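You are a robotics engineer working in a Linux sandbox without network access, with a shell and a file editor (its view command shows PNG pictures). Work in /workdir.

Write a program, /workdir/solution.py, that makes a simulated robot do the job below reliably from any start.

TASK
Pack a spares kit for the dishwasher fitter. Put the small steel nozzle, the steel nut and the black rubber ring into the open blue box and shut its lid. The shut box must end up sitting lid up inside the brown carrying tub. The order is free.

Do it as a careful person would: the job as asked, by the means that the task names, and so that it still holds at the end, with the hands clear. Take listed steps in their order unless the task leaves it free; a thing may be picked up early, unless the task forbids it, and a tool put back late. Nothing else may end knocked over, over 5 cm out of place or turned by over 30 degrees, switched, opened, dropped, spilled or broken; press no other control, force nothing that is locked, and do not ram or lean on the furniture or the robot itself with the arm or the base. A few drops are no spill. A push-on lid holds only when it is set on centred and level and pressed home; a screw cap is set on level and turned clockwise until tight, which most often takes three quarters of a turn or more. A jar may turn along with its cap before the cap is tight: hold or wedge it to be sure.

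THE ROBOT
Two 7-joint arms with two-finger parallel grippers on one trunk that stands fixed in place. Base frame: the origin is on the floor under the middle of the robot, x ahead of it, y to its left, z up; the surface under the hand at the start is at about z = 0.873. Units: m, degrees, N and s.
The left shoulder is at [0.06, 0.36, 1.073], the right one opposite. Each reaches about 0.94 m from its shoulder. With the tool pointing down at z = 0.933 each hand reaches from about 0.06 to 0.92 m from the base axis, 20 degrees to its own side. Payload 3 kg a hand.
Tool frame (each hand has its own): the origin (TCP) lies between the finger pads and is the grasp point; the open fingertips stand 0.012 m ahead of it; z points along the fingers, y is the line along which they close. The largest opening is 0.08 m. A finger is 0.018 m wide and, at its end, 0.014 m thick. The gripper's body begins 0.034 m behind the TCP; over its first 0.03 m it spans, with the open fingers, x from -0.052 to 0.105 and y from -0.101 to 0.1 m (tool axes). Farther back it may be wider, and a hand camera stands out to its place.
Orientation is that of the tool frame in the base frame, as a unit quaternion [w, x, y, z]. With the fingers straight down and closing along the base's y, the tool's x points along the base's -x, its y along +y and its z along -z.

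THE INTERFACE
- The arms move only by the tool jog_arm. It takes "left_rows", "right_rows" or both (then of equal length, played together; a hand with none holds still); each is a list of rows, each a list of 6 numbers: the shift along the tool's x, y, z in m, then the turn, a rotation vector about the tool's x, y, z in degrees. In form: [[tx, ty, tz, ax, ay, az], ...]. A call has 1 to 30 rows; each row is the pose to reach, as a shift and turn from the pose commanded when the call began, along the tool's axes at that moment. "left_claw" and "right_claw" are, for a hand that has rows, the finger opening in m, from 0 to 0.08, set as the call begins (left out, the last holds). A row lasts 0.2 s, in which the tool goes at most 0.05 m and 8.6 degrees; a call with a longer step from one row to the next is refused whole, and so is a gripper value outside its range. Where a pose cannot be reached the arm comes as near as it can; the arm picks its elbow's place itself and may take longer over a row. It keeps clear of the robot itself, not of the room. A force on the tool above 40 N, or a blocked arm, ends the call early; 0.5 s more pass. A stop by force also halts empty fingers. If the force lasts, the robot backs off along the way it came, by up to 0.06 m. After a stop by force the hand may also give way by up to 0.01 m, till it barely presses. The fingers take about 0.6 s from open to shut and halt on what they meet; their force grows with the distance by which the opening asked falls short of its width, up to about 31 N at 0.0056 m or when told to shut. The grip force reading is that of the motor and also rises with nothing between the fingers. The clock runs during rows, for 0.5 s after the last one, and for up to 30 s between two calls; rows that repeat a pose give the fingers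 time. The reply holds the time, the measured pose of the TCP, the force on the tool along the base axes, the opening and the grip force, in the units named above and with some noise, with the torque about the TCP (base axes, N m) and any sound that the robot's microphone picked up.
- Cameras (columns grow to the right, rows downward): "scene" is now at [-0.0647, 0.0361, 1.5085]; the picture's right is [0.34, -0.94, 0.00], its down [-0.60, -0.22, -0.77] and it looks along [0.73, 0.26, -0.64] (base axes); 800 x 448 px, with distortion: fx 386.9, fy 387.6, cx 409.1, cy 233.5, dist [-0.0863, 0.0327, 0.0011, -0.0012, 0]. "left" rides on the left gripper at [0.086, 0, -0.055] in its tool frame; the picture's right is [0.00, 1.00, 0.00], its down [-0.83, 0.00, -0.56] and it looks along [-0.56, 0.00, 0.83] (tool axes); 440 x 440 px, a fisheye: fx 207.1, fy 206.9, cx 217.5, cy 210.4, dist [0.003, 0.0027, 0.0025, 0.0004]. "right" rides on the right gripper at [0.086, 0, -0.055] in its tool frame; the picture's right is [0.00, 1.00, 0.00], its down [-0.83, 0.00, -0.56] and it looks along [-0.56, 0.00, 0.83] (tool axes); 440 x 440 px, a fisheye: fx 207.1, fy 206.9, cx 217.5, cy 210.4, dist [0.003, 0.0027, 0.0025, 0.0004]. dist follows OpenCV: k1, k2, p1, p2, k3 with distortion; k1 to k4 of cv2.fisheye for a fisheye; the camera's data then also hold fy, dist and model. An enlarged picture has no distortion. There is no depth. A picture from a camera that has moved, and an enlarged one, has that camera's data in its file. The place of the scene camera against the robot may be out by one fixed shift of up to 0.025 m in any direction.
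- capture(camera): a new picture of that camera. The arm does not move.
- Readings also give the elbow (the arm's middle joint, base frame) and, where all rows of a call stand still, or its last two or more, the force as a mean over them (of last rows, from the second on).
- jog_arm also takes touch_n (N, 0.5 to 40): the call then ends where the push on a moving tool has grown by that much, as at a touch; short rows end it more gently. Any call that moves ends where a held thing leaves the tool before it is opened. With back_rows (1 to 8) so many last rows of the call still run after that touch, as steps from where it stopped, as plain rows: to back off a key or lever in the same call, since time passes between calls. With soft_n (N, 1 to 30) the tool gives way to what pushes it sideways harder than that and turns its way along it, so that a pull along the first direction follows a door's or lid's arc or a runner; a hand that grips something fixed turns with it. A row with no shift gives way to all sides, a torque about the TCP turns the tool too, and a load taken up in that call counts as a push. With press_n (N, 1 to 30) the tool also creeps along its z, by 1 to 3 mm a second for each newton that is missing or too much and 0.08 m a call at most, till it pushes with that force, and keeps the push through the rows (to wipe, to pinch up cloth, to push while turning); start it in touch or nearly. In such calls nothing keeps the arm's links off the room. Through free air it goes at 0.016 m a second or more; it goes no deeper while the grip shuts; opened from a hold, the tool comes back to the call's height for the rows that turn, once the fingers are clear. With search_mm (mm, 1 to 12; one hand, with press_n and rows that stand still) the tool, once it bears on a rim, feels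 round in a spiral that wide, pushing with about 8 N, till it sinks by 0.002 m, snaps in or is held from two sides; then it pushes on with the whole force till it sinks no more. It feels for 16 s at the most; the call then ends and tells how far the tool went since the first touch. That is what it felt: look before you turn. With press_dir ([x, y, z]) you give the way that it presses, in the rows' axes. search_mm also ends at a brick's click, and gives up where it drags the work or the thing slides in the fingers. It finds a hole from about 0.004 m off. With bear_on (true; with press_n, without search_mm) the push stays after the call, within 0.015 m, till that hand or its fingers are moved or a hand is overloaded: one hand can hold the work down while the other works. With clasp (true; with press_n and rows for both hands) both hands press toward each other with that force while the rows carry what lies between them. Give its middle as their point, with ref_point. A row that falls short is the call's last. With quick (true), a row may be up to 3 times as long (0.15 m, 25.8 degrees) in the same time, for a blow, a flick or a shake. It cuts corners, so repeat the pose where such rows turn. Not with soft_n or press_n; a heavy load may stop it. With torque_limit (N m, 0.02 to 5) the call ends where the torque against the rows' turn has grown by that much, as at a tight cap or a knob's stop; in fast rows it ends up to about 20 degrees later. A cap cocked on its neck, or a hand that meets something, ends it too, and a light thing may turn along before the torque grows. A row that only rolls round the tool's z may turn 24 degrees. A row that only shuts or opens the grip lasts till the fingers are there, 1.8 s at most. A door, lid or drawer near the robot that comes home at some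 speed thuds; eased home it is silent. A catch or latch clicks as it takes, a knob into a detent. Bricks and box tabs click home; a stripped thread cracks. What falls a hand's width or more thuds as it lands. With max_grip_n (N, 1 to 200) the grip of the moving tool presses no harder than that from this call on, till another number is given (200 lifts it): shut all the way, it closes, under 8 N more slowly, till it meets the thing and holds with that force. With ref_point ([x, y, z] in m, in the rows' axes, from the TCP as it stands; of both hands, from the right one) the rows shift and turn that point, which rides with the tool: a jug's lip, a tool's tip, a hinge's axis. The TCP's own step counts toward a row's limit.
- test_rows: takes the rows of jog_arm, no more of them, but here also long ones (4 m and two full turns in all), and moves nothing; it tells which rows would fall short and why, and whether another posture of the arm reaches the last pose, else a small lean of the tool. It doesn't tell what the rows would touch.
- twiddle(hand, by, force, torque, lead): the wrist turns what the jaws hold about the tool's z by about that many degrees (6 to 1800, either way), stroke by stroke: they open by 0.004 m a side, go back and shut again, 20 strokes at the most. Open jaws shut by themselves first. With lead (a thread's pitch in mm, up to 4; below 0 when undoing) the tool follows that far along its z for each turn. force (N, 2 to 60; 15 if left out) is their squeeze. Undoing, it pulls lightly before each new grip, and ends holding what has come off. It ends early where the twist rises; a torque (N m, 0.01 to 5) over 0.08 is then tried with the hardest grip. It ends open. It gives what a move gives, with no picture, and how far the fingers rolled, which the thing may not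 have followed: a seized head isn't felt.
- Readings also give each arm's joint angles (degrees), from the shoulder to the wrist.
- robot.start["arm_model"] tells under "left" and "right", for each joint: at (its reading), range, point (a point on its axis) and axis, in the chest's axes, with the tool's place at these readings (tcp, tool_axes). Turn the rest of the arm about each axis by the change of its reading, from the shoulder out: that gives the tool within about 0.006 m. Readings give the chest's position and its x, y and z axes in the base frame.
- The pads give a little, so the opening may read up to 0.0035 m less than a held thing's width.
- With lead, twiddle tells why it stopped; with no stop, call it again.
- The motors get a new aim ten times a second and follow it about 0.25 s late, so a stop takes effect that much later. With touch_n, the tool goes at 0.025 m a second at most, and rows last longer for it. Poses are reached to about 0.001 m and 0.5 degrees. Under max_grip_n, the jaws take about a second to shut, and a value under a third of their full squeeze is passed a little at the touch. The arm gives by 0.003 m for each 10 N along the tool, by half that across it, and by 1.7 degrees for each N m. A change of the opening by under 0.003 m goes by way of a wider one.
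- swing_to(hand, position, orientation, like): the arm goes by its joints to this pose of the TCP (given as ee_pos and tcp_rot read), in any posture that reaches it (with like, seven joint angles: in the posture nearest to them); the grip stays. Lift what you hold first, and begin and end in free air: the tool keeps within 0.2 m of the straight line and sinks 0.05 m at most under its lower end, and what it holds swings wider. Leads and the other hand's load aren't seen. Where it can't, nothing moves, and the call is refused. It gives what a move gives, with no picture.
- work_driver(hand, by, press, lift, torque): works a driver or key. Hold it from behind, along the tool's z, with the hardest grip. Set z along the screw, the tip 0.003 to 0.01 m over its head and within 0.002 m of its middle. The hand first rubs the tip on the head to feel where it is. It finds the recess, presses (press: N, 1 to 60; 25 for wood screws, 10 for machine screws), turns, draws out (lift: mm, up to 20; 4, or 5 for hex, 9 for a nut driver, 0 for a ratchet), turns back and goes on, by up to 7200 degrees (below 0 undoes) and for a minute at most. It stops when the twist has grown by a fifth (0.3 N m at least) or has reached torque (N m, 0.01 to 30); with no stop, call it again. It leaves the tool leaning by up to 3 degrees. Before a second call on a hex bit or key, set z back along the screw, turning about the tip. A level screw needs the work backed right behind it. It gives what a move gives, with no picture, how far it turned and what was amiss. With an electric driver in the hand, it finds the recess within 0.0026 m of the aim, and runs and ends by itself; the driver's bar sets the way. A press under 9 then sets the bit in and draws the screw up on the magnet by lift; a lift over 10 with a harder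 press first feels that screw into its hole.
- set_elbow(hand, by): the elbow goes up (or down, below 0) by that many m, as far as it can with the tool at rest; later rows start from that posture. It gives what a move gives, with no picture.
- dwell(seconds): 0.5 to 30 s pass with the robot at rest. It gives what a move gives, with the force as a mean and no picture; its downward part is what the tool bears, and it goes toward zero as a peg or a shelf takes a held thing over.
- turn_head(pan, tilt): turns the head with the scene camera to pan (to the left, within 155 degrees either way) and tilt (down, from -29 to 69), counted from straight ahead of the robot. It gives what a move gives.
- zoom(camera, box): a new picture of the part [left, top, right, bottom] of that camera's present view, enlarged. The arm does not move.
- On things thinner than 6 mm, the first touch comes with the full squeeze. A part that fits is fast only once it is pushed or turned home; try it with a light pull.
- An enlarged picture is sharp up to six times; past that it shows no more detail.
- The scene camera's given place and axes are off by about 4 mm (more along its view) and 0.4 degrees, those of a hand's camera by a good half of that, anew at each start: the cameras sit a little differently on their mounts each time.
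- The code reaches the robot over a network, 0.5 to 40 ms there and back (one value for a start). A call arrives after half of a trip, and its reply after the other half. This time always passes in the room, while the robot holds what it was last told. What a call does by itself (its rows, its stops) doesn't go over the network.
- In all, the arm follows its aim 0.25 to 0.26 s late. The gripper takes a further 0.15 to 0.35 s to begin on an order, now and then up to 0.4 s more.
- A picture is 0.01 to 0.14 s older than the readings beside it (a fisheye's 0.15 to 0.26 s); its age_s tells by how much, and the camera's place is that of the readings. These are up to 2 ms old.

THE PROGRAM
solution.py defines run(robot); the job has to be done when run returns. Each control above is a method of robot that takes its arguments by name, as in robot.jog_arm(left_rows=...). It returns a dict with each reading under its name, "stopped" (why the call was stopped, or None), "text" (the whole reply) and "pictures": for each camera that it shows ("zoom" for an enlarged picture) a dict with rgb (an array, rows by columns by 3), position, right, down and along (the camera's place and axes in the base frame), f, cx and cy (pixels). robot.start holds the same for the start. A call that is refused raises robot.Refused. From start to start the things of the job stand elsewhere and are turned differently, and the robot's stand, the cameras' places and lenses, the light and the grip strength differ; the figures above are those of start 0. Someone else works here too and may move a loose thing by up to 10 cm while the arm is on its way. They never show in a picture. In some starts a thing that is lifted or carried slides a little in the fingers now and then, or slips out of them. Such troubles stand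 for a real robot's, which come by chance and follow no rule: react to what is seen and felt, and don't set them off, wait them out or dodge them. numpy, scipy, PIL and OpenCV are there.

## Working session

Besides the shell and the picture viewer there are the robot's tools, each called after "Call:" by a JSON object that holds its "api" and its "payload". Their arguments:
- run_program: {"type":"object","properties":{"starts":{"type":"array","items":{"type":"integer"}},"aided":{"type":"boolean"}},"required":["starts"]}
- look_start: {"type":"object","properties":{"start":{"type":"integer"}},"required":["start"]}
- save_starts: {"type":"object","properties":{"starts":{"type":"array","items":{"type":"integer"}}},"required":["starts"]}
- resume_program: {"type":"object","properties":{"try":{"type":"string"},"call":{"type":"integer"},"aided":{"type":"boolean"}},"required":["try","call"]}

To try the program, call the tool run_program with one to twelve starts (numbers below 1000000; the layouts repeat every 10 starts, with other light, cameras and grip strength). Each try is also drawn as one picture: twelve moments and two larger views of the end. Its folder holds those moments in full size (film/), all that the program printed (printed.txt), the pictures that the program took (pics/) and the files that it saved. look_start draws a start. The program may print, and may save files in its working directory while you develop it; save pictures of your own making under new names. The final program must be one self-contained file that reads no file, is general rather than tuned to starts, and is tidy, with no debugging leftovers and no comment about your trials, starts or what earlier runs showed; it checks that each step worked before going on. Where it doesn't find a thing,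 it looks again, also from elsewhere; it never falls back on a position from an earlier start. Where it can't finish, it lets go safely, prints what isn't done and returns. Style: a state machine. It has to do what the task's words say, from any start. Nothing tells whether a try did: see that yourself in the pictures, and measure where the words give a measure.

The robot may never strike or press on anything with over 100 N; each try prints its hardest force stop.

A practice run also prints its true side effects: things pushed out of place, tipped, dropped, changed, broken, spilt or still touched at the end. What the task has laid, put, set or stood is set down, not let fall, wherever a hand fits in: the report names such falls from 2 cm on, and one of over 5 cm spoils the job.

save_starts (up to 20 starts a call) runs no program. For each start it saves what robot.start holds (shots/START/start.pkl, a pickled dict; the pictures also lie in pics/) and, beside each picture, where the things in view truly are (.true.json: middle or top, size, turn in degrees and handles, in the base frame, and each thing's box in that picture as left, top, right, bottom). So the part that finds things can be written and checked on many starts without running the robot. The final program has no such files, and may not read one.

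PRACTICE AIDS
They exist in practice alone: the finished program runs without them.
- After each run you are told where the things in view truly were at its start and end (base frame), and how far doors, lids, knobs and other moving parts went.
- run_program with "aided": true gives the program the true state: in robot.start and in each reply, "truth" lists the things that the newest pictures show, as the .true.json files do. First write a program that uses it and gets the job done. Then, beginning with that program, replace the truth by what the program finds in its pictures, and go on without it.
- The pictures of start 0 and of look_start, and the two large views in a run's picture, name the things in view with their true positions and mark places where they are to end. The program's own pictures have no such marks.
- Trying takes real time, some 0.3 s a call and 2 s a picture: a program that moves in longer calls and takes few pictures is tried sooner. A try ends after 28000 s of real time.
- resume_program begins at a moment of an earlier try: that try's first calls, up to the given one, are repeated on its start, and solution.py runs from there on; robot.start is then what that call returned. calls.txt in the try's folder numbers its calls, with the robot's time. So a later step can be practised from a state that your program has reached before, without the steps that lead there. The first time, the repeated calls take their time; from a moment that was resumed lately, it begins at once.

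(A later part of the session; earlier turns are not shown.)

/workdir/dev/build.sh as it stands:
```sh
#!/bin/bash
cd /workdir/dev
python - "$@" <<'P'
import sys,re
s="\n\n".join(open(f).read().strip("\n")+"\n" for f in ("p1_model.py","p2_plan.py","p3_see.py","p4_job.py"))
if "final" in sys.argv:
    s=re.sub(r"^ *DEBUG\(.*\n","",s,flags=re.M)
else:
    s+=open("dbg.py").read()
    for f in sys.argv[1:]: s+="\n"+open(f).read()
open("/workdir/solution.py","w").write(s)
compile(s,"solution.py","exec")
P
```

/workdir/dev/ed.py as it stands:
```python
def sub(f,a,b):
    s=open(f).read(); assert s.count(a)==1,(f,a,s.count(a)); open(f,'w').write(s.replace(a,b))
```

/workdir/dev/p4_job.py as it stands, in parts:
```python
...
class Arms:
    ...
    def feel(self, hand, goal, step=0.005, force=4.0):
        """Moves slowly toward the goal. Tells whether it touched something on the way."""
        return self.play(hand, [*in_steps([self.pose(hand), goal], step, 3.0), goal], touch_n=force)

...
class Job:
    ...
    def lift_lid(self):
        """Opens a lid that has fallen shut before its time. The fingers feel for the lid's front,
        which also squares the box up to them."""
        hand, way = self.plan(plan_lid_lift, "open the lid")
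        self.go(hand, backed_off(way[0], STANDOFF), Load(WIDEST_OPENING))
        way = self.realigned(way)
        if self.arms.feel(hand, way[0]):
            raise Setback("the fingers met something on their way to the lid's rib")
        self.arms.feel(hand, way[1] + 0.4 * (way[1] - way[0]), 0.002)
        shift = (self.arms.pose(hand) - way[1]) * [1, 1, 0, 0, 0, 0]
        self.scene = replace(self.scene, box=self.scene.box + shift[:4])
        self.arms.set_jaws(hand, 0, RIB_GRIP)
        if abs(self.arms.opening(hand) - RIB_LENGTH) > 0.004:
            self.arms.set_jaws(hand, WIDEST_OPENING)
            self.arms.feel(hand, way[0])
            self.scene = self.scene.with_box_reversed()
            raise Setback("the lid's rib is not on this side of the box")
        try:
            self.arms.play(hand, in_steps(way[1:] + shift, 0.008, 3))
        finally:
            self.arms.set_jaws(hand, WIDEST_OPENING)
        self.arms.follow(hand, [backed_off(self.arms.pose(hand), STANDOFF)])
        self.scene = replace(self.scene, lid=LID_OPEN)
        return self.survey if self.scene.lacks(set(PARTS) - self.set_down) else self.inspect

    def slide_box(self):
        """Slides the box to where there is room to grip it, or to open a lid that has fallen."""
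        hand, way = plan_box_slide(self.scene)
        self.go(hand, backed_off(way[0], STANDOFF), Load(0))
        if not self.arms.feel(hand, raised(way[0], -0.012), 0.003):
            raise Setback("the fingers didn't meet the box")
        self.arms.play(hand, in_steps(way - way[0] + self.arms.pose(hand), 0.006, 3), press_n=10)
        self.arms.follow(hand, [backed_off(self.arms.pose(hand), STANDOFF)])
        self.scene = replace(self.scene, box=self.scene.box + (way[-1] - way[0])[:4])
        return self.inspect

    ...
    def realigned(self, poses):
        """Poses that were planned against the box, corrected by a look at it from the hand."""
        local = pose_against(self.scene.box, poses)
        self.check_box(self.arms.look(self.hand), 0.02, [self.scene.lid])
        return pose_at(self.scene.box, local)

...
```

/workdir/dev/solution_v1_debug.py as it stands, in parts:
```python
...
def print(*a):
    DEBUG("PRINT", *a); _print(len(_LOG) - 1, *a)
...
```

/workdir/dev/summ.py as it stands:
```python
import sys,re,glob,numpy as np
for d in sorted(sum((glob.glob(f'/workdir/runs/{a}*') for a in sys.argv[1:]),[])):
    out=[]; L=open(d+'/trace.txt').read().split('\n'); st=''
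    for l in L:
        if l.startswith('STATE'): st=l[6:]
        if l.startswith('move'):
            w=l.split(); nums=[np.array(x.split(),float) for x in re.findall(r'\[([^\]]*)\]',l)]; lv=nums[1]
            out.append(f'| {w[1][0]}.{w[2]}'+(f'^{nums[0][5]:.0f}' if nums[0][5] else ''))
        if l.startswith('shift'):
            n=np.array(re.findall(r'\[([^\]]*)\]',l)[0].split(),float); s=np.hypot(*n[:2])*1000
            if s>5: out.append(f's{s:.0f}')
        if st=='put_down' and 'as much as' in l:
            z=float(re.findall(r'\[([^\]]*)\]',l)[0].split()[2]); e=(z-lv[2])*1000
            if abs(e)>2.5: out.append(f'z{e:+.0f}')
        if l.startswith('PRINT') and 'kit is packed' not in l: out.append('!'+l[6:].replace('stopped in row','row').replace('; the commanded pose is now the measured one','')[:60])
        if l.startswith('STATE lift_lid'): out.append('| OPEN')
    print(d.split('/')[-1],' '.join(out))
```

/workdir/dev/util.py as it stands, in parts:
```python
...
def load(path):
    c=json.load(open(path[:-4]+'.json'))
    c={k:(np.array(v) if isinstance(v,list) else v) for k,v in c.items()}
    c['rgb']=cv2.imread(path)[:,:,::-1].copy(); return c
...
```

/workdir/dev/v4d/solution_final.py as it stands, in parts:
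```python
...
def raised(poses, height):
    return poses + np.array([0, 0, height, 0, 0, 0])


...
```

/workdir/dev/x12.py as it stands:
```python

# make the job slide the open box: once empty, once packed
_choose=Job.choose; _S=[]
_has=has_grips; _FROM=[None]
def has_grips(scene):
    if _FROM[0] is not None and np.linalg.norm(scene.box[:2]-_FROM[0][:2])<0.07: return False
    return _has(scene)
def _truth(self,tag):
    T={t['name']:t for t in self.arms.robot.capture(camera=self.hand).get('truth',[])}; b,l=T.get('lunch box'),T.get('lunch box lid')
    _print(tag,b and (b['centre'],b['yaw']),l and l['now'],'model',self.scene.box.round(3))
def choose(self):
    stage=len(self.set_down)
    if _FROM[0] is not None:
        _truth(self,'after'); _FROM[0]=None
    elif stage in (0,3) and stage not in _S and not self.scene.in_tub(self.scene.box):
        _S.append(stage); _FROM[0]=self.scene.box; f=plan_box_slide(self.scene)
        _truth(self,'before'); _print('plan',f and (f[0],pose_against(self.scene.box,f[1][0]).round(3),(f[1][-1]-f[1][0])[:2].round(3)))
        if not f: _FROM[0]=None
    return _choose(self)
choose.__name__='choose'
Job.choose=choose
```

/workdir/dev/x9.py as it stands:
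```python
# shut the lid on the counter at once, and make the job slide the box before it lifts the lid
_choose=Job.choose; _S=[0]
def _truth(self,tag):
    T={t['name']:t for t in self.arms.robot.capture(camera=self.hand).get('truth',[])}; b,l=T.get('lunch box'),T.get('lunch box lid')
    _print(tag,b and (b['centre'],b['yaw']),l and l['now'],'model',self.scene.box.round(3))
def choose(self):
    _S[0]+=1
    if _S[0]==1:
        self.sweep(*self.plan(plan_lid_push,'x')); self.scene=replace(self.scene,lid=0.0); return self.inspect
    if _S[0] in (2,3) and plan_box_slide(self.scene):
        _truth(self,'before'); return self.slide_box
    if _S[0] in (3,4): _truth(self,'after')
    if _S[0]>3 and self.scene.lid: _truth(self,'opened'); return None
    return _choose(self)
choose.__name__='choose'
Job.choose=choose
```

```bash
cd /workdir/runs; grep -A12 -m1 "STATE slide_box" 054_start95/trace.txt | cut -c1-230; grep -A8 -m1 "STATE slide_box" 054_start90/trace.txt | cut -c1-230; grep -B3 -A8 "STATE slide_box" 054_start97/trace.txt | cut -c1-200
```

```text
STATE slide_box
   26 49.000 r [0.787 -0.192 1.099 42.9 0.149 0.065] F [0.0, -0.5, 0.3] w 0.000 22.600  
   27 55.500 r [0.786 -0.188 0.951 43.4 0.191 0.171] F [0.9, 0.4, 0.0] w 0.000 22.300  
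   28 56.200 r [0.784 -0.190 0.951 42.9 -0.061 -0.468] F [-0.1, 0.3, 0.5] w 0.000 22.100  
   29 61.600 r [0.784 -0.192 0.885 43.2 -0.171 0.191] F [-0.1, -0.6, 0.0] w 0.000 22.500 stopped in row 25 (right hand): the force on the tool changed by as much as was asked; the commanded 
   30 66.500 r [0.786 -0.115 0.885 43.1 -0.320 0.126] F [-1.7, -7.3, 8.9] w 0.000 22.000  
   31 68.000 r [0.785 -0.113 0.939 43.3 -0.022 0.255] F [-0.3, 0.2, -0.3] w 0.000 22.600  
STATE inspect
   32 72.200 r [0.679 -0.085 1.240 90.0 0.081 0.081] F [0.1, 0.0, -0.7] w 0.000 21.700  
   33 capture 
box 0.015 [0.670 -0.213 0.873 119.2] 105.000 0.150 [0.662 -0.218 0.873 123.7] 85.000 0.250 [0.653 -0.222 0.873 129.3] 75.000 0.320 [0.655 -0.224 0.873 132.7] 65.000 0.385 [0.608 -0.242 0.873 174.7] 0.000
PRINT inspect: the box or its lid is not where it should be
STATE recover
STATE slide_box
   28 53.700 r [0.693 -0.090 1.101 53.7 0.204 -0.104] F [0.0, -0.6, -0.8] w 0.000 27.900  
   29 60.200 r [0.696 -0.090 0.955 53.7 -0.101 0.308] F [-0.3, 0.6, -0.3] w 0.000 27.700  
   30 61.100 r [0.694 -0.091 0.951 53.7 0.204 -0.104] F [0.8, 0.2, -0.9] w 0.000 27.500  
   31 66.300 r [0.695 -0.089 0.889 53.7 0.204 -0.104] F [0.0, 0.1, 0.6] w 0.000 27.300 stopped in row 23 (right hand): the force on the tool changed by as much as was asked; the commanded 
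   32 71.200 r [0.640 -0.143 0.889 53.2 -0.513 -0.256] F [1.9, 1.9, 10.1] w 0.000 27.900  
   33 72.700 r [0.638 -0.144 0.942 53.2 -0.205 0.103] F [0.2, 0.4, -0.3] w 0.000 28.100  
STATE inspect
   34 77.100 r [0.678 -0.088 1.240 0.115 0.229 -0.000] F [-0.7, 0.2, -0.2] w 0.000 27.600  
   30 zoom [249, 60, 368, 179]
tile [0.474 -0.100 0.873] ring 0.520 [0.411 -0.146] nut 0.522 [0.413 -0.145] nozzle 0.599 [0.557 -0.195] nut~ 0.142 [0.557 -0.196] nozzle~ 0.142 [0.557 -0.196]
STATE choose
STATE slide_box
   31 53.100 r [0.706 -0.180 1.095 57.2 -0.411 -0.037] F [0.2, 0.3, -0.7] w 0.000 29.300  
   32 59.600 r [0.702 -0.174 0.951 57.2 -0.046 0.155] F [-0.6, -0.1, -0.2] w 0.000 28.500  
   33 64.900 r [0.703 -0.174 0.889 57.2 -0.046 0.155] F [0.6, -0.1, -0.4] w 0.000 28.700 stopped in row 24 (right hand): the force on the tool changed by as much as was asked; the commanded 
   34 69.900 r [0.648 -0.119 0.889 57.1 -0.311 -0.092] F [2.7, -3.6, 9.1] w 0.000 28.500  
   35 71.400 r [0.646 -0.119 0.945 57.2 -0.046 0.155] F [0.5, 0.2, -0.6] w 0.000 28.700  
STATE inspect
   36 75.300 r [0.680 -0.086 1.240 89.8 -0.080 -0.405] F [-0.2, 0.1, 0.4] w 0.000 28.500  
   37 capture 
--
   104 zoom [138, 28, 270, 159]
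tile [0.707 -0.157 0.877] ring 0.523 [0.648 -0.133] ring 0.820 [0.750 -0.150] nut 0.695 [0.649 -0.134] nut 0.664 [0.750 -0.150] nozzle 0.650 [0.696 -0.136] nut~ 0.382 [0.649 -0.134] nozzle~ 0.382 [0.6
STATE choose
STATE slide_box
   105 233.700 r [0.707 -0.161 1.098 -61.7 0.020 0.412] F [0.1, 0.3, -0.5] w 0.000 28.500  
   106 240.200 r [0.707 -0.163 0.951 -61.7 0.000 0.000] F [-0.1, 0.0, -0.4] w 0.000 28.300  
   107 240.900 r [0.707 -0.163 0.951 -61.7 0.000 0.000] F [-0.6, 0.5, -0.1] w 0.000 28.700  
   108 246.000 r [0.706 -0.162 0.889 -61.7 0.000 0.000] F [0.3, 0.7, -0.2] w 0.000 28.300 stopped in row 23 (right hand): the force on the tool changed by as much as was asked; the commanded 
   109 251.000 r [0.628 -0.161 0.889 -61.8 0.471 -0.118] F [4.3, -0.3, 8.8] w 0.000 28.200  
   110 252.500 r [0.627 -0.160 0.944 -61.8 0.000 0.000] F [-1.3, 0.5, 0.3] w 0.000 27.800  
STATE inspect
   111 259.000 r [0.620 -0.089 1.233 82.9 -0.162 -0.010] F [0.5, -0.1, -0.2] w 0.000 28.100  
```

View /workdir/runs/054_start95/film.png

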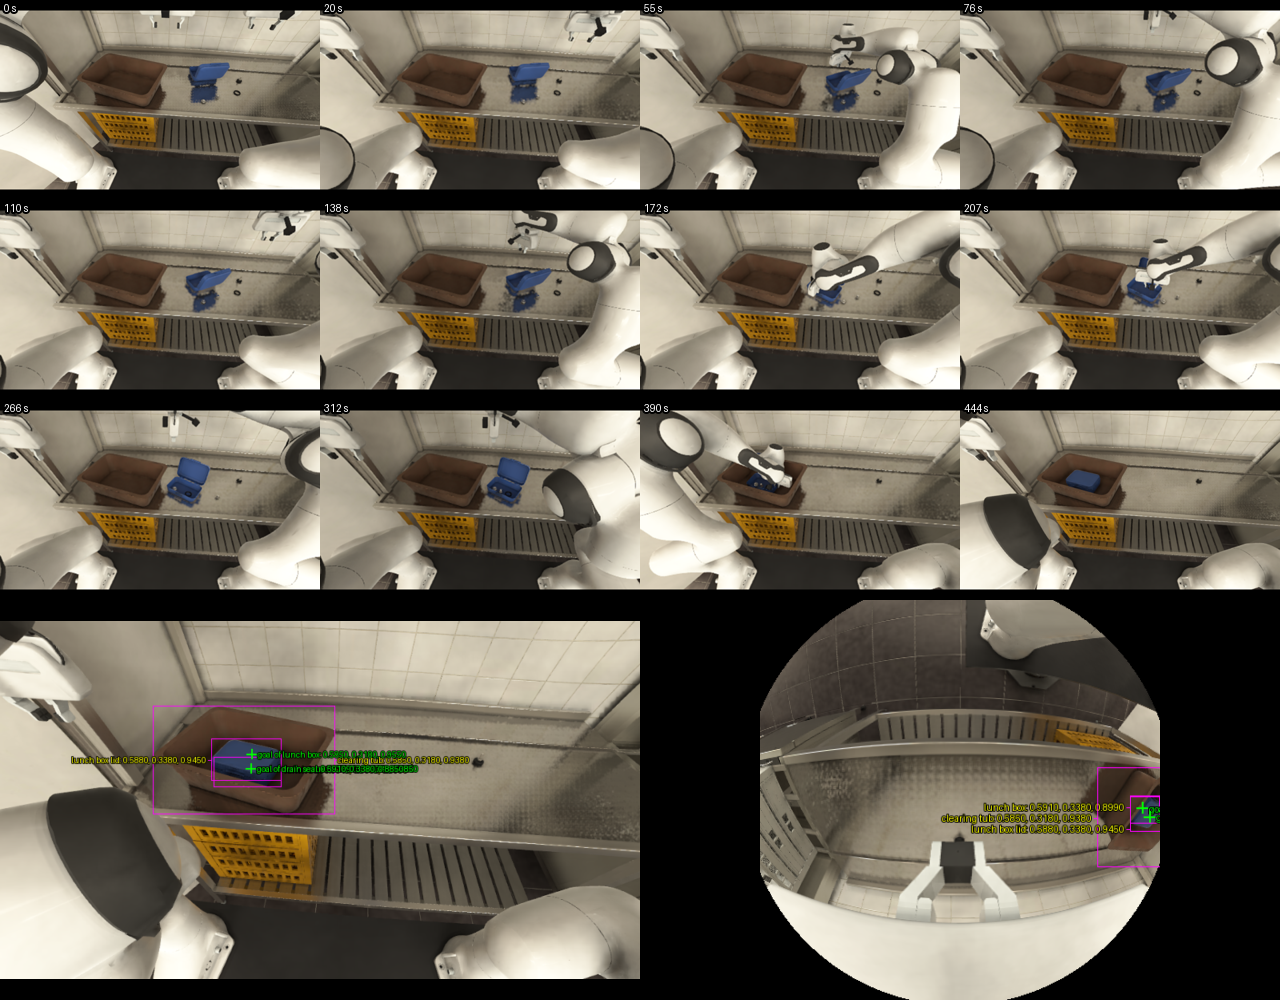

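```bash
cd /workdir/dev; python - <<'P'
import sys,re; sys.path.insert(0,'.')
from ed import sub
sub('p4_job.py','''        if not self.arms.feel(hand, raised(way[0], -0.012), 0.003):
''','''        way = self.realigned(way)
        if not self.arms.feel(hand, raised(way[0], -0.012), 0.003):
''')
P
./build.sh x12.py
```

```text
(no output)
```

Call:
{"api": "run_program", "payload": {"starts": [91,95,94], "aided": true}}

```text
start 91: the program ran to its end; ended at 390 s after 172 calls; force stops 0; side effects: none; picture: runs/055_start91/film.png
truly, at the start (base frame, m): rinse nozzle middle [0.554, -0.099, 0.885], turned -155.0 degrees; lunch box middle [0.744, -0.11, 0.894], turned 53.0 degrees; wash arm nut middle [0.556, -0.351, 0.881], turned -78.0 degrees; drain seal middle [0.748, -0.417, 0.876], turned -98.0 degrees; clearing tub middle [0.634, 0.369, 0.938], turned 179.0 degrees; lunch box lid middle [0.655, -0.042, 0.983], turned to 105.0 degrees (shut 0.0, open 105.0)
truly, at the end (base frame, m): rinse nozzle middle [0.613, 0.31, 0.894], turned 94.0 degrees; lunch box middle [0.637, 0.37, 0.899], turned -91.0 degrees; wash arm nut middle [0.628, 0.356, 0.89], turned 151.0 degrees; drain seal middle [0.629, 0.429, 0.885], turned 109.0 degrees; clearing tub middle [0.634, 0.369, 0.938], turned 179.0 degrees; lunch box lid middle [0.634, 0.37, 0.945], turned to -0.0 degrees (shut 0.0, open 105.0)
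truly, parts that move: lunch box lid turns from 0 (shut) to 105 (open) degrees: 105 at the start, -0 to 105 on the way, -0 at the end
before ([0.744, -0.11, 0.894], 53.0) 105.0 model [ 0.744 -0.111  0.873 52.838]
plan ('right', array([ 0.0e+00,  5.0e-03,  1.9e-02,  9.0e+01,  0.0e+00, -1.2e+01]), array([0.  , 0.08]))
after ([0.745, -0.035, 0.894], 62.0) 105.0 model [ 7.4300e-01 -3.4000e-02  8.7300e-01  6.1585e+01]
before ([0.616, -0.002, 0.894], -30.0) 105.0 model [  0.615   0.      0.873 -30.183]
plan ('right', array([6.0e-02, 5.0e-03, 1.7e-02, 9.0e+01, 0.0e+00, 0.0e+00]), array([0.08, 0.  ]))
after ([0.69, -0.007, 0.894], -24.0) 105.0 model [ 6.9200e-01 -6.0000e-03  8.7300e-01 -2.3872e+01]
168 The kit is packed, shut and in the tub.
cpu 55 pics 43

start 95: the program ran to its end; ended at 416 s after 174 calls; force stops 0; side effects: none; picture: runs/055_start95/film.png
truly, at the start (base frame, m): rinse nozzle middle [0.53, -0.303, 0.885], turned 146.0 degrees; lunch box middle [0.764, -0.236, 0.894], turned 103.0 degrees; wash arm nut middle [0.487, -0.205, 0.881], turned -70.0 degrees; drain seal middle [0.591, -0.456, 0.876], turned -135.0 degrees; clearing tub middle [0.585, 0.318, 0.938], turned -105.0 degrees; lunch box lid middle [0.655, -0.261, 0.983], turned to 105.0 degrees (shut 0.0, open 105.0)
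truly, at the end (base frame, m): rinse nozzle middle [0.576, 0.354, 0.894], turned -74.0 degrees; lunch box middle [0.587, 0.318, 0.899], turned 165.0 degrees; wash arm nut middle [0.536, 0.342, 0.89], turned -7.0 degrees; drain seal middle [0.648, 0.313, 0.885], turned -66.0 degrees; clearing tub middle [0.585, 0.318, 0.938], turned -105.0 degrees; lunch box lid middle [0.588, 0.32, 0.945], turned to -0.0 degrees (shut 0.0, open 105.0)
truly, parts that move: lunch box lid turns from 0 (shut) to 105 (open) degrees: 105 at the start, -0 to 105 on the way, -0 at the end
before ([0.764, -0.236, 0.894], 103.0) 105.0 model [  0.76   -0.238   0.873 103.438]
plan ('right', array([ 4.0e-02, -3.5e-02,  1.7e-02, -6.0e+01,  0.0e+00,  0.0e+00]), array([0.  , 0.08]))
after ([0.772, -0.162, 0.894], 108.0) 105.0 model [  0.77   -0.167   0.873 108.233]
before ([0.773, -0.163, 0.894], 108.0) 105.0 model [  0.772  -0.167   0.873 108.376]
plan ('right', array([-2.0e-02, -3.5e-02,  1.7e-02, -6.0e+01,  0.0e+00,  0.0e+00]), array([0.  , 0.08]))
after ([0.774, -0.093, 0.894], 114.0) 105.0 model [ 7.73000e-01 -9.80000e-02  8.73000e-01  1.13801e+02]
170 The kit is packed, shut and in the tub.
cpu 55 pics 43

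start 94: the program ran to its end; ended at 612 s after 251 calls; force stops 0; side effects: none; picture: runs/055_start94/film.png
truly, at the start (base frame, m): rinse nozzle middle [0.547, -0.06, 0.885], turned -16.0 degrees; lunch box middle [0.572, -0.234, 0.894], turned 89.0 degrees; wash arm nut middle [0.494, -0.395, 0.881], turned 139.0 degrees; drain seal middle [0.517, -0.46, 0.876], turned -174.0 degrees; clearing tub middle [0.547, 0.247, 0.938], turned -87.0 degrees; lunch box lid middle [0.46, -0.232, 0.983], turned to 105.0 degrees (shut 0.0, open 105.0)
truly, at the end (base frame, m): rinse nozzle middle [0.525, 0.254, 0.894], turned -28.0 degrees; lunch box middle [0.545, 0.251, 0.899], turned 3.0 degrees; wash arm nut middle [0.492, 0.227, 0.89], turned -124.0 degrees; drain seal middle [0.583, 0.245, 0.885], turned -46.0 degrees; clearing tub middle [0.547, 0.247, 0.938], turned -87.0 degrees; lunch box lid middle [0.545, 0.248, 0.945], turned to -0.0 degrees (shut 0.0, open 105.0)
truly, parts that move: lunch box lid turns from 0 (shut) to 105 (open) degrees: 105 at the start, -0 to 105 on the way, -0 at the end
before ([0.572, -0.234, 0.894], 89.0) 105.0 model [ 0.569 -0.234  0.873 88.183]
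plan ('right', array([-6.0e-02, -3.5e-02,  1.9e-02, -9.0e+01,  0.0e+00,  1.2e+01]), array([0.08, 0.  ]))
after ([0.643, -0.238, 0.894], 96.0) 105.0 model [ 0.639 -0.237  0.873 95.663]
47 carry: stopped in row 23 (right hand): the held thing left the tool; the commanded pose is now the measured one
92 inspect: the box or its lid is not where it should be
before ([0.586, -0.199, 0.894], -91.0) 105.0 model [  0.585  -0.197   0.873 -91.512]
plan ('right', array([-2.0e-02, -3.5e-02,  1.7e-02,  1.2e+02,  0.0e+00,  0.0e+00]), array([0.08, 0.  ]))
after ([0.663, -0.198, 0.894], -92.0) 105.0 model [  0.664  -0.2     0.873 -92.23 ]
247 The kit is packed, shut and in the tub.
cpu 155 pics 79
```

```bash
cd /workdir/dev; ./build.sh x9.py
```

```text
(no output)
```

Call:
{"api": "run_program", "payload": {"starts": [92,93,96], "aided": true}}

```text
start 92: the program ran to its end; ended at 152 s after 65 calls; force stops 0; side effects: none; picture: runs/056_start92/film.png
truly, at the start (base frame, m): rinse nozzle middle [0.47, 0.05, 0.885], turned -171.0 degrees; lunch box middle [0.718, -0.005, 0.894], turned -68.0 degrees; wash arm nut middle [0.538, -0.097, 0.881], turned 72.0 degrees; drain seal middle [0.632, -0.299, 0.876], turned 143.0 degrees; clearing tub middle [0.666, 0.424, 0.938], turned -74.0 degrees; lunch box lid middle [0.821, 0.038, 0.983], turned to 105.0 degrees (shut 0.0, open 105.0)
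truly, at the end (base frame, m): rinse nozzle middle [0.47, 0.05, 0.885], turned -171.0 degrees; lunch box middle [0.755, 0.03, 0.894], turned -67.0 degrees; wash arm nut middle [0.538, -0.097, 0.881], turned 72.0 degrees; drain seal middle [0.632, -0.299, 0.876], turned 143.0 degrees; clearing tub middle [0.666, 0.424, 0.938], turned -74.0 degrees; lunch box lid middle [0.859, 0.074, 0.983], turned to 105.0 degrees (shut 0.0, open 105.0)
truly, parts that move: lunch box lid turns from 0 (shut) to 105 (open) degrees: 105 at the start, 105 to 105 on the way, 105 at the end
19 choose: no free way was found to x
before ([0.718, -0.005, 0.894], -68.0) 105.0 model [ 7.18000e-01 -7.00000e-03  8.73000e-01  2.93506e+02]
before ([0.754, -0.004, 0.894], -65.0) 105.0 model [ 7.55000e-01 -4.00000e-03  8.73000e-01  2.95381e+02]
after ([0.755, 0.03, 0.894], -67.0) 105.0 model [7.5700e-01 2.9000e-02 8.7300e-01 2.9343e+02]
opened ([0.755, 0.03, 0.894], -67.0) 105.0 model [7.5700e-01 2.9000e-02 8.7300e-01 2.9343e+02]
61 Not done: the ring is not in the box; the nut is not in the box; the nozzle is not in the box; the box is not in the tub; the lid is not pressed shut.
cpu 49 pics 26

start 93: the program ran to its end; ended at 168 s after 71 calls; force stops 0; side effects: none; picture: runs/056_start93/film.png
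truly, at the start (base frame, m): rinse nozzle middle [0.388, -0.007, 0.885], turned -129.0 degrees; lunch box middle [0.685, -0.115, 0.894], turned 44.0 degrees; wash arm nut middle [0.453, -0.111, 0.881], turned 1.0 degrees; drain seal middle [0.586, -0.39, 0.876], turned 72.0 degrees; clearing tub middle [0.555, 0.333, 0.938], turned -107.0 degrees; lunch box lid middle [0.607, -0.034, 0.983], turned to 105.0 degrees (shut 0.0, open 105.0)
truly, at the end (base frame, m): rinse nozzle middle [0.388, -0.007, 0.885], turned -129.0 degrees; lunch box middle [0.617, -0.132, 0.894], turned 46.0 degrees; wash arm nut middle [0.453, -0.111, 0.881], turned 1.0 degrees; drain seal middle [0.586, -0.39, 0.876], turned 72.0 degrees; clearing tub middle [0.555, 0.333, 0.938], turned -107.0 degrees; lunch box lid middle [0.537, -0.054, 0.983], turned to 105.0 degrees (shut 0.0, open 105.0)
truly, parts that move: lunch box lid turns from 0 (shut) to 105 (open) degrees: 105 at the start, -0 to 105 on the way, 105 at the end
before ([0.685, -0.115, 0.894], 44.0) -0.0 model [ 0.685 -0.111  0.873 42.788]
before ([0.661, -0.141, 0.894], 44.0) -0.0 model [ 0.661 -0.141  0.873 44.079]
after ([0.625, -0.14, 0.894], 45.0) -0.0 model [ 0.623 -0.14   0.873 45.233]
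opened ([0.617, -0.132, 0.894], 46.0) 105.0 model [ 0.617 -0.132  0.873 45.608]
67 Not done: the ring is not in the box; the nut is not in the box; the nozzle is not in the box; the box is not in the tub; the lid is not pressed shut.
cpu 35 pics 23

start 96: the program ran to its end; ended at 162 s after 68 calls; force stops 0; side effects: none; picture: runs/056_start96/film.png
truly, at the start (base frame, m): rinse nozzle middle [0.574, -0.425, 0.885], turned 12.0 degrees; lunch box middle [0.685, -0.26, 0.894], turned 84.0 degrees; wash arm nut middle [0.441, -0.189, 0.881], turned 0.0 degrees; drain seal middle [0.807, -0.416, 0.876], turned -78.0 degrees; clearing tub middle [0.655, 0.159, 0.938], turned 86.0 degrees; lunch box lid middle [0.574, -0.248, 0.983], turned to 105.0 degrees (shut 0.0, open 105.0)
truly, at the end (base frame, m): rinse nozzle middle [0.574, -0.425, 0.885], turned 12.0 degrees; lunch box middle [0.678, -0.235, 0.894], turned 84.0 degrees; wash arm nut middle [0.441, -0.189, 0.881], turned 0.0 degrees; drain seal middle [0.807, -0.416, 0.876], turned -78.0 degrees; clearing tub middle [0.655, 0.159, 0.938], turned 86.0 degrees; lunch box lid middle [0.567, -0.222, 0.983], turned to 105.0 degrees (shut 0.0, open 105.0)
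truly, parts that move: lunch box lid turns from 0 (shut) to 105 (open) degrees: 105 at the start, -0 to 105 on the way, 105 at the end
before ([0.685, -0.26, 0.894], 84.0) -0.0 model [ 0.684 -0.262  0.873 83.741]
before ([0.723, -0.26, 0.894], 84.0) -0.0 model [ 0.722 -0.262  0.873 84.212]
after ([0.695, -0.234, 0.894], 84.0) -0.0 model [ 0.694 -0.237  0.873 84.144]
opened ([0.678, -0.235, 0.894], 84.0) 105.0 model [ 0.676 -0.236  0.873 84.001]
64 Not done: the ring is not in the box; the nut is not in the box; the nozzle is not in the box; the box is not in the tub; the lid is not pressed shut.
cpu 34 pics 23
```

```bash
cd /workdir/dev; python summ.py 055 054 | cut -c1-330; grep -B16 -A22 -m1 "PRINT inspect" ../runs/055_start94/trace.txt | cut -c1-230
```

```text
054_start90 | l.ring^-12 | l.nut^-12 | l.nozzle | r.box^12
054_start95 !inspect: the box or its lid is not where it should be | r.box | r.ring | r.nut | r.nozzle z+3 | l.box s7
054_start97 | r.ring | r.nut | r.nozzle^12 | l.box^-12
055_start91 | r.ring^12 | r.nut^-12 s5 | r.box^-12 | r.nozzle | l.box
055_start94 | r.box !carry: row 23 (right hand): the held thing left the tool | r.box !inspect: the box or its lid is not where it should be | OPEN | r.ring | r.nut | r.nozzle^-12 | l.box
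055_start95 | r.ring^12 | r.nut^12 | r.nozzle | l.box^-24 s6 | l.box
   81 233.400 r [0.641 -0.243 0.901 170.3 -8.1 0.125] F [-0.6, 0.1, -0.9] w 0.003 34.200  
   82 234.900 r [0.638 -0.250 0.963 170.3 -8.7 -0.164] F [-0.4, -0.2, -1.6] w 0.003 34.600  
STATE carry
   83 238.500 r [0.498 -0.201 0.963 90.3 -8.6 -0.302] F [0.6, -0.5, -2.5] w 0.003 34.600  
STATE put_down
   84 239.600 r [0.497 -0.199 0.962 89.8 -8.4 0.227] F [0.5, 0.2, -1.5] w 0.003 34.000  
   85 243.000 r [0.505 -0.201 0.911 89.7 -8.6 -0.025] F [-0.8, 0.0, -2.5] w 0.003 34.400  
   86 245.200 r [0.507 -0.201 0.904 89.7 -8.6 -0.025] F [-0.1, -0.3, -2.3] w 0.003 33.600 stopped in row 9 (right hand): the force on the tool changed by as much as was asked; the commanded  
   87 246.800 r [0.507 -0.201 0.904 89.7 -8.7 -0.107] F [0.1, -0.3, -0.1] w 0.003 7.500  
   88 248.100 r [0.507 -0.200 0.904 90.2 -8.6 -0.151] F [-2.3, -1.0, 3.8] w 0.003 7.500  
   89 250.500 r [0.507 -0.200 0.904 90.2 -8.5 -0.070] F [-0.2, 0.5, -0.4] w 0.030 0.100  
   90 252.000 r [0.497 -0.200 0.962 90.2 -8.5 -0.070] F [0.0, -0.1, -0.4] w 0.030 0.200  
STATE inspect
   91 257.400 r [0.681 -0.177 1.238 0.229 -0.115 0.000] F [0.1, -0.4, 0.2] w 0.030 0.100  {'heard': 'click'}
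   92 capture 
box 0.526 [0.497 -0.201 0.873 -89.7] 105.000 0.284 [0.544 -0.200 0.873 -89.1] 85.000 0.265 [0.561 -0.200 0.873 -90.3] 75.000 0.269 [0.559 -0.199 0.873 -94.0] 65.000 0.031 [0.570 -0.197 0.873 -90.0] 0.000
PRINT inspect: the box or its lid is not where it should be
STATE recover
   93 260.600 r [0.681 -0.177 1.238 0.229 -0.115 0.000] F [-0.3, 0.6, 0.4] w 0.030 0.000  
STATE survey
   94 264.400 r [0.289 -0.521 1.271 -0.229 -0.001 0.344] F [0.3, -1.0, 0.3] w 0.030 0.100  
   95 set_elbow 
   96 268.000 l [0.559 0.360 1.239 -0.115 0.000 0.000] F [-0.3, 0.4, -0.2] w 0.080 0.000  
   97 capture 
   98 270.600 l [0.601 0.080 1.240 0.000 0.000 0.000] F [0.8, -0.8, 1.2] w 0.080 0.000  
   99 capture 
   100 274.400 l [0.288 0.519 1.271 -0.000 0.000 0.000] F [-0.1, -0.5, 0.4] w 0.080 0.000  
   101 set_elbow 
   102 278.600 r [0.478 -0.158 1.242 0.229 0.344 -0.001] F [0.1, 0.1, 0.0] w 0.030 0.000  
   103 capture 
   104 281.200 r [0.600 -0.422 1.243 -0.230 -0.343 -0.344] F [0.0, 0.3, -0.1] w 0.030 0.100  
   105 capture 
tub 0.024 [0.546 0.251 0.873 92.6]
box 0.314 [0.592 -0.205 0.873 64.3] 105.000 0.195 [0.583 -0.201 0.873 91.4] 85.000 0.194 [0.581 -0.201 0.873 94.6] 75.000 0.201 [0.578 -0.202 0.873 92.7] 65.000 0.046 [0.569 -0.198 0.873 89.8] 0.000
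   106 297.200 r [0.620 -0.464 1.239 89.8 0.324 0.000] F [-0.5, 0.1, -0.5] w 0.030 0.000  
   107 capture 
   108 zoom [187, 90, 310, 213]
tile [0.552 -0.400 0.873] ring 0.797 [0.517 -0.461] nut 0.740 [0.494 -0.396] nut 0.587 [0.518 -0.463] nut~ 0.252 [0.496 -0.399] nozzle~ 0.252 [0.496 -0.399] nut~ 0.312 [0.522 -0.464] nozzle~ 0.312 [0.522 -0.464]
   109 zoom [104, 84, 223, 203]
```

```bash
cd /workdir/dev; (timeout 560 python t_mc2.py "range(60,130)" > /tmp/mc2.txt 2>&1); grep -c " ok" /tmp/mc2.txt; grep -E "FAIL|SLIDE" /tmp/mc2.txt; tail -1 /tmp/mc2.txt
```

```text
70
129 ok   r.SLIDE[-0.03 -0.03] r.ring^12/12 r.nut r.nozzle l.boxT 2s
70 of 70
```

```bash
cd /workdir/runs; grep -B32 -m1 "PRINT inspect" 055_start94/trace.txt | head -17 | cut -c1-200; echo; grep -B26 -m1 "PRINT inspect" 049_start89/trace.txt | cut -c1-220; grep -l "STATE lift_lid" 0[3-5]*/trace.txt
```

```text
   72 184.200 r [0.501 -0.275 1.238 -0.000 0.229 0.000] F [0.6, -0.6, 0.4] w 0.030 0.000  
   73 capture 
   74 zoom [236, 57, 357, 178]
tile [0.482 -0.100 0.873] nozzle 0.639 [0.545 -0.058] nut~ 0.170 [0.540 -0.066] nozzle~ 0.170 [0.540 -0.066]
STATE choose
STATE reach
move right box [0.638 -0.243 0.903 170.8 -8.5 0.000] [0.506 -0.200 0.903 90.0 -8.5 0.000] None
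   75 218.200 r [0.638 -0.251 1.100 170.8 -8.2 0.263] F [0.0, 0.6, -0.3] w 0.030 0.100  
   76 224.600 r [0.637 -0.253 0.962 170.8 -8.8 0.217] F [-0.2, -0.1, -0.4] w 0.030 0.000  
   77 capture 
box 0.022 [0.652 -0.178 0.873 -9.7] 105.000
shift [0.002 0.001 0.000 -0.442 0.000 0.000] [0.010]
STATE grip
   78 226.200 r [0.639 -0.251 0.963 170.3 -8.6 -0.269] F [0.8, 0.7, 0.3] w 0.030 0.100  
   79 229.300 r [0.641 -0.244 0.907 170.3 -8.3 0.105] F [0.1, 0.5, 0.3] w 0.030 0.000  
   80 231.000 r [0.641 -0.243 0.903 170.3 -8.3 0.105] F [0.0, 0.0, 0.2] w 0.030 0.000  
   81 233.400 r [0.641 -0.243 0.901 170.3 -8.1 0.125] F [-0.6, 0.1, -0.9] w 0.003 34.200  

   96 208.100 l [0.625 -0.179 0.964 35.4 -8.2 0.221] F [1.1, 0.7, -0.1] w 0.030 0.200  
   97 capture 
box 0.072 [0.670 -0.234 0.873 214.1] 105.000
shift [0.005 0.005 0.000 -1.194 0.000 0.000] [0.010]
STATE grip
   98 209.700 l [0.628 -0.173 0.963 33.9 -8.6 -0.259] F [-0.5, -0.5, 0.7] w 0.030 0.000  
   99 212.800 l [0.632 -0.181 0.907 33.9 -8.6 0.217] F [0.7, -0.9, -0.3] w 0.030 0.000  
   100 214.500 l [0.633 -0.180 0.903 33.9 -8.6 0.217] F [0.1, -0.2, 1.2] w 0.030 0.000  
   101 216.400 l [0.633 -0.179 0.903 34.0 -8.2 0.337] F [0.4, 0.1, -0.5] w 0.003 40.700  
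   102 218.100 l [0.629 -0.172 0.961 34.4 -8.5 -0.368] F [0.0, 0.4, -3.1] w 0.003 41.100  
STATE carry
   103 224.700 l [0.537 0.367 1.060 0.800 -8.9 -0.052] F [0.0, 0.6, -2.7] w 0.003 40.900  
   104 225.400 l [0.537 0.367 1.063 0.792 -8.5 -0.171] F [-0.3, 0.3, -2.0] w 0.003 41.000  
   105 230.100 l [0.537 0.370 0.968 0.792 -8.5 -0.171] F [0.0, -0.2, -2.1] w 0.003 40.800  
STATE put_down
   106 231.200 l [0.537 0.366 0.968 0.827 -8.6 0.292] F [-0.3, 0.0, -2.1] w 0.003 41.500  
   107 234.700 l [0.537 0.358 0.915 0.792 -8.6 -0.170] F [0.1, -1.3, -3.3] w 0.003 41.800  
   108 236.500 l [0.537 0.358 0.912 0.792 -8.4 -0.172] F [-0.2, 0.2, -3.1] w 0.003 41.100 stopped in row 6 (left hand): the force on the tool changed by as much as was asked; the commanded p 
   109 238.000 l [0.536 0.358 0.912 0.667 -8.6 -0.295] F [0.2, 0.2, -2.0] w 0.003 5.200  
   110 239.700 l [0.538 0.358 0.909 0.693 -8.5 0.051] F [-2.1, -1.6, 6.8] w 0.003 5.500  
   111 242.100 l [0.538 0.358 0.909 0.685 -8.3 -0.065] F [0.5, 0.8, -0.5] w 0.030 0.200  
   112 243.600 l [0.539 0.366 0.965 0.685 -8.3 -0.065] F [-0.1, -0.6, 0.1] w 0.030 0.000  
STATE inspect
   113 247.300 l [0.622 0.277 1.238 0.344 0.001 0.344] F [-0.1, -0.5, -0.4] w 0.030 0.100  {'heard': 'click'}
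   114 capture 
box 0.631 [0.539 0.369 0.878 180.8] 105.000 0.326 [0.540 0.323 0.878 180.6] 85.000 0.279 [0.539 0.309 0.878 178.8] 75.000 0.285 [0.539 0.309 0.878 178.8] 65.000 0.027 [0.538 0.291 0.878 180.5] 0.000
PRINT inspect: the box or its lid is not where it should be
035_start22/trace.txt
035_start23/trace.txt
035_start26/trace.txt
039_start27/trace.txt
039_start50/trace.txt
039_start60/trace.txt
040_start60/trace.txt
042_start22/trace.txt
045_start23/trace.txt
045_start25/trace.txt
045_start27/trace.txt
048_start79/trace.txt
048_start85/trace.txt
049_start89/trace.txt
055_start94/trace.txt
056_start93/trace.txt
056_start96/trace.txt
```

```bash
cd /workdir/runs; sed -n 76,95p 055_start94/calls.txt; echo; sed -n 88,104p 049_start89/calls.txt; python - <<'P'
import pickle
L=pickle.load(open('055_start94/log.pkl','rb'))
for i in range(84,92):
    c,k,r=L[i]; print(i,c,{a:(b if not isinstance(b,list) else (len(b),[round(x,4) for x in b[-1]])) for a,b in k.items()}, r['t'], r.get('right_torque'))
    T={t['name']:t for t in r.get('truth',[])}
    if 'lunch box lid' in T: print('     ',T['lunch box lid'].get('now'),T.get('lunch box'))
P
```

```text
76 184.3 s zoom
77 218.2 s jog_arm
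78 224.6 s jog_arm
79 224.6 s capture
80 226.2 s jog_arm
81 229.3 s jog_arm
82 231.0 s jog_arm
83 233.4 s jog_arm
84 234.9 s jog_arm
85 238.5 s jog_arm
86 239.6 s jog_arm
87 243.0 s jog_arm
88 245.2 s jog_arm
89 246.8 s jog_arm
90 248.1 s jog_arm
91 250.5 s jog_arm
92 252.0 s jog_arm
93 257.4 s jog_arm
94 257.5 s capture
95 260.6 s jog_arm

88 180.8 s jog_arm
89 182.3 s jog_arm
90 188.5 s jog_arm
91 188.5 s capture
92 190.2 s zoom
93 196.1 s jog_arm
94 196.9 s set_elbow
95 202.0 s jog_arm
96 208.1 s jog_arm
97 208.1 s capture
98 209.7 s jog_arm
99 212.8 s jog_arm
100 214.5 s jog_arm
101 216.4 s jog_arm
102 218.1 s jog_arm
103 224.7 s jog_arm
104 225.4 s jog_arm
84 jog_arm {'right_rows': (3, [-0.0009, 0.001, 0.0007, -0.0985, 0.3473, 0.2993])} 239.6 [0.0, 0.21, -0.01]
      61.1 {'name': 'lunch box', 'centre': [0.563, -0.199, 0.953], 'size': [0.21, 0.138, 0.043], 'yaw': -90.0, 'tilt': 0, 'foot_top_z': [0.931, 0.975]}
85 jog_arm {'right_rows': (14, [0.0004, -0.0006, 0.0516, 0.1499, -0.2603, -0.2243]), 'touch_n': 4.0} 243.0 [-0.02, 0.23, 0.01]
      61.1 {'name': 'lunch box', 'centre': [0.571, -0.201, 0.902], 'size': [0.21, 0.138, 0.043], 'yaw': -90.0, 'tilt': 0, 'foot_top_z': [0.88, 0.924]}
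86 jog_arm {'right_rows': (18, [-0.0009, -0.0003, 0.0165, -0.0985, -0.024, -0.3233]), 'touch_n': 4.0} 245.2 [-0.06, 0.23, 0.01]
      61.1 {'name': 'lunch box', 'centre': [0.573, -0.2, 0.895], 'size': [0.21, 0.138, 0.043], 'yaw': -90.0, 'tilt': 0, 'foot_top_z': [0.873, 0.917]}
87 jog_arm {'right_rows': (5, [0.0, 0.0, 0.0, 0.0, 0.0, 0.0]), 'max_grip_n': 6, 'right_claw': 0.0} 246.8 [-0.1, 0.11, -0.01]
      60.8 {'name': 'lunch box', 'centre': [0.572, -0.2, 0.895], 'size': [0.21, 0.138, 0.043], 'yaw': -90.0, 'tilt': 0, 'foot_top_z': [0.873, 0.916]}
88 jog_arm {'right_rows': (4, [-0.0008, 0.0005, 0.0032, -0.1793, 0.0568, -0.3293]), 'touch_n': 14} 248.1 [0.08, 0.05, -0.06]
      60.8 {'name': 'lunch box', 'centre': [0.573, -0.199, 0.894], 'size': [0.21, 0.138, 0.043], 'yaw': -90.0, 'tilt': 0, 'foot_top_z': [0.873, 0.916]}
89 jog_arm {'right_rows': (5, [0.0, 0.0, 0.0, 0.0, 0.0, 0.0]), 'max_grip_n': 200, 'right_claw': 0.03} 250.5 [0.02, -0.02, 0.01]
      60.9 {'name': 'lunch box', 'centre': [0.573, -0.199, 0.894], 'size': [0.21, 0.138, 0.043], 'yaw': -90.0, 'tilt': 0, 'foot_top_z': [0.873, 0.916]}
90 jog_arm {'right_rows': (5, [0.0, 0.0, -0.06, 0.0, 0.0, 0.0])} 252.0 [0.0, 0.01, -0.02]
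      65.0 {'name': 'lunch box', 'centre': [0.573, -0.199, 0.894], 'size': [0.21, 0.138, 0.043], 'yaw': -90.0, 'tilt': 0, 'foot_top_z': [0.873, 0.916]}
91 jog_arm {'right_rows': (24, [-0.0197, -0.2223, -0.2481, -6.6275, 6.755, 89.9814])} 257.4 [0.01, 0.0, 0.01]
      -0.0 {'name': 'lunch box', 'centre': [0.573, -0.199, 0.894], 'size': [0.21, 0.138, 0.043], 'yaw': -90.0, 'tilt': 0, 'foot_top_z': [0.873, 0.916]}
```

```bash
cd /workdir/runs; python - <<'P'
import pickle,glob
L=pickle.load(open('055_start94/log.pkl','rb'))
for i in list(range(36,50))+list(range(75,86)):
    c,k,r=L[i]; T={t['name']:t for t in r.get('truth',[])}; b=T.get('lunch box')
    print(i,c,{a:(b_ if not isinstance(b_,list) else len(b_)) for a,b_ in k.items()}, r.get('t'), r.get('right_torque'), T.get('lunch box lid',{}).get('now'), b and (b['centre'],b['yaw'],b['tilt']), r.get('heard'))
c,k,r=L[83]
import numpy as np; np.set_printoptions(suppress=True,precision=3); print(np.array(k['right_rows']))
P
```

```text
36 jog_arm {'right_rows': 5} 74.5 [0.01, -0.03, 0.0] 105.0 ([0.643, -0.238, 0.894], 96.0, 0) None
37 jog_arm {'right_rows': 15} 78.1 [-0.03, 0.03, 0.02] 105.0 ([0.643, -0.238, 0.894], 96.0, 0) None
38 capture {'camera': 'right'} None None 105.0 ([0.643, -0.238, 0.894], 96.0, 0) None
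39 jog_arm {'right_rows': 17, 'right_claw': 0.03} 109.4 [0.0, 0.03, 0.0] 105.0 ([0.643, -0.238, 0.894], 96.0, 0) None
40 jog_arm {'right_rows': 29, 'touch_n': 4.0} 115.8 [0.04, -0.02, -0.06] 105.0 ([0.643, -0.238, 0.894], 96.0, 0) None
41 capture {'camera': 'right'} None None 105.0 ([0.643, -0.238, 0.894], 96.0, 0) None
42 jog_arm {'right_rows': 3} 117.3 [-0.01, -0.01, 0.01] 105.0 ([0.643, -0.238, 0.894], 96.0, 0) None
43 jog_arm {'right_rows': 13, 'touch_n': 4.0} 120.5 [0.03, 0.01, -0.01] 105.0 ([0.643, -0.238, 0.894], 96.0, 0) None
44 jog_arm {'right_rows': 5, 'touch_n': 4.0} 122.0 [-0.02, -0.01, 0.03] 105.0 ([0.643, -0.238, 0.894], 96.0, 0) None
45 jog_arm {'right_rows': 5, 'max_grip_n': 200, 'right_claw': 0.0} 124.0 [0.08, -0.19, 0.02] 105.0 ([0.644, -0.238, 0.894], 96.0, 0) None
46 jog_arm {'right_rows': 5} 125.5 [0.04, -0.24, 0.01] 105.0 ([0.651, -0.237, 0.954], 96.0, 0) None
47 jog_arm {'right_rows': 27} 130.6 [-0.07, 0.01, 0.02] 104.2 ([0.651, -0.18, 0.894], -10.0, 0) None
48 jog_arm {'right_rows': 5, 'max_grip_n': 200, 'right_claw': 0.0} 132.1 [-0.01, 0.0, 0.0] 105.0 ([0.651, -0.18, 0.894], -10.0, 0) None
49 dwell {'seconds': 2} 134.7 [0.0, -0.02, 0.01] 105.0 ([0.651, -0.18, 0.894], -10.0, 0) None
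75 jog_arm {'right_rows': 29, 'right_claw': 0.03} 218.2 [0.01, 0.03, 0.0] 105.0 ([0.651, -0.18, 0.894], -10.0, 0) None
76 jog_arm {'right_rows': 29, 'touch_n': 4.0} 224.6 [0.01, 0.0, -0.03] 105.0 ([0.651, -0.18, 0.894], -10.0, 0) None
77 capture {'camera': 'right'} None None 105.0 ([0.651, -0.18, 0.894], -10.0, 0) None
78 jog_arm {'right_rows': 3} 226.2 [-0.01, 0.02, -0.03] 105.0 ([0.651, -0.18, 0.894], -10.0, 0) None
79 jog_arm {'right_rows': 13, 'touch_n': 4.0} 229.3 [-0.03, 0.01, -0.02] 105.0 ([0.651, -0.18, 0.894], -10.0, 0) None
80 jog_arm {'right_rows': 6, 'touch_n': 4.0} 231.0 [-0.02, 0.0, -0.01] 105.0 ([0.651, -0.18, 0.894], -10.0, 0) None
81 jog_arm {'right_rows': 5, 'max_grip_n': 200, 'right_claw': 0.0} 233.4 [-0.13, -0.03, 0.05] 105.0 ([0.651, -0.178, 0.895], -10.0, 0) None
82 jog_arm {'right_rows': 5} 234.9 [-0.19, 0.05, 0.02] 61.1 ([0.649, -0.185, 0.954], -10.0, 1) None
83 jog_arm {'right_rows': 15} 238.5 [0.01, 0.21, 0.02] 61.1 ([0.564, -0.2, 0.954], -90.0, 0) None
84 jog_arm {'right_rows': 3} 239.6 [0.0, 0.21, -0.01] 61.1 ([0.563, -0.199, 0.953], -90.0, 0) None
85 jog_arm {'right_rows': 14, 'touch_n': 4.0} 243.0 [-0.02, 0.23, 0.01] 61.1 ([0.571, -0.201, 0.902], -90.0, 0) None
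[[-0.012 -0.002  0.    -0.001  1.029  6.617]
 [-0.025 -0.004  0.001 -0.004  2.055 13.233]
 [-0.037 -0.006  0.001 -0.007  3.079 19.851]
 [-0.049 -0.009  0.002 -0.012  4.1   26.468]
 [-0.061 -0.011  0.002 -0.019  5.119 33.086]
 [-0.074 -0.013  0.002 -0.026  6.135 39.705]
 [-0.074 -0.013  0.002 -0.026  6.135 39.705]
 [-0.086 -0.015  0.003 -0.033  7.148 46.324]
 [-0.098 -0.017  0.003 -0.042  8.159 52.943]
 [-0.11  -0.019  0.004 -0.05   9.166 59.563]
 [-0.123 -0.021  0.004 -0.06  10.171 66.183]
 [-0.135 -0.024  0.004 -0.069 11.172 72.803]
 [-0.147 -0.026  0.005 -0.078 12.17  79.425]
 [-0.147 -0.026  0.005 -0.078 12.17  79.425]
 [-0.147 -0.026  0.005 -0.078 12.17  79.425]]
```

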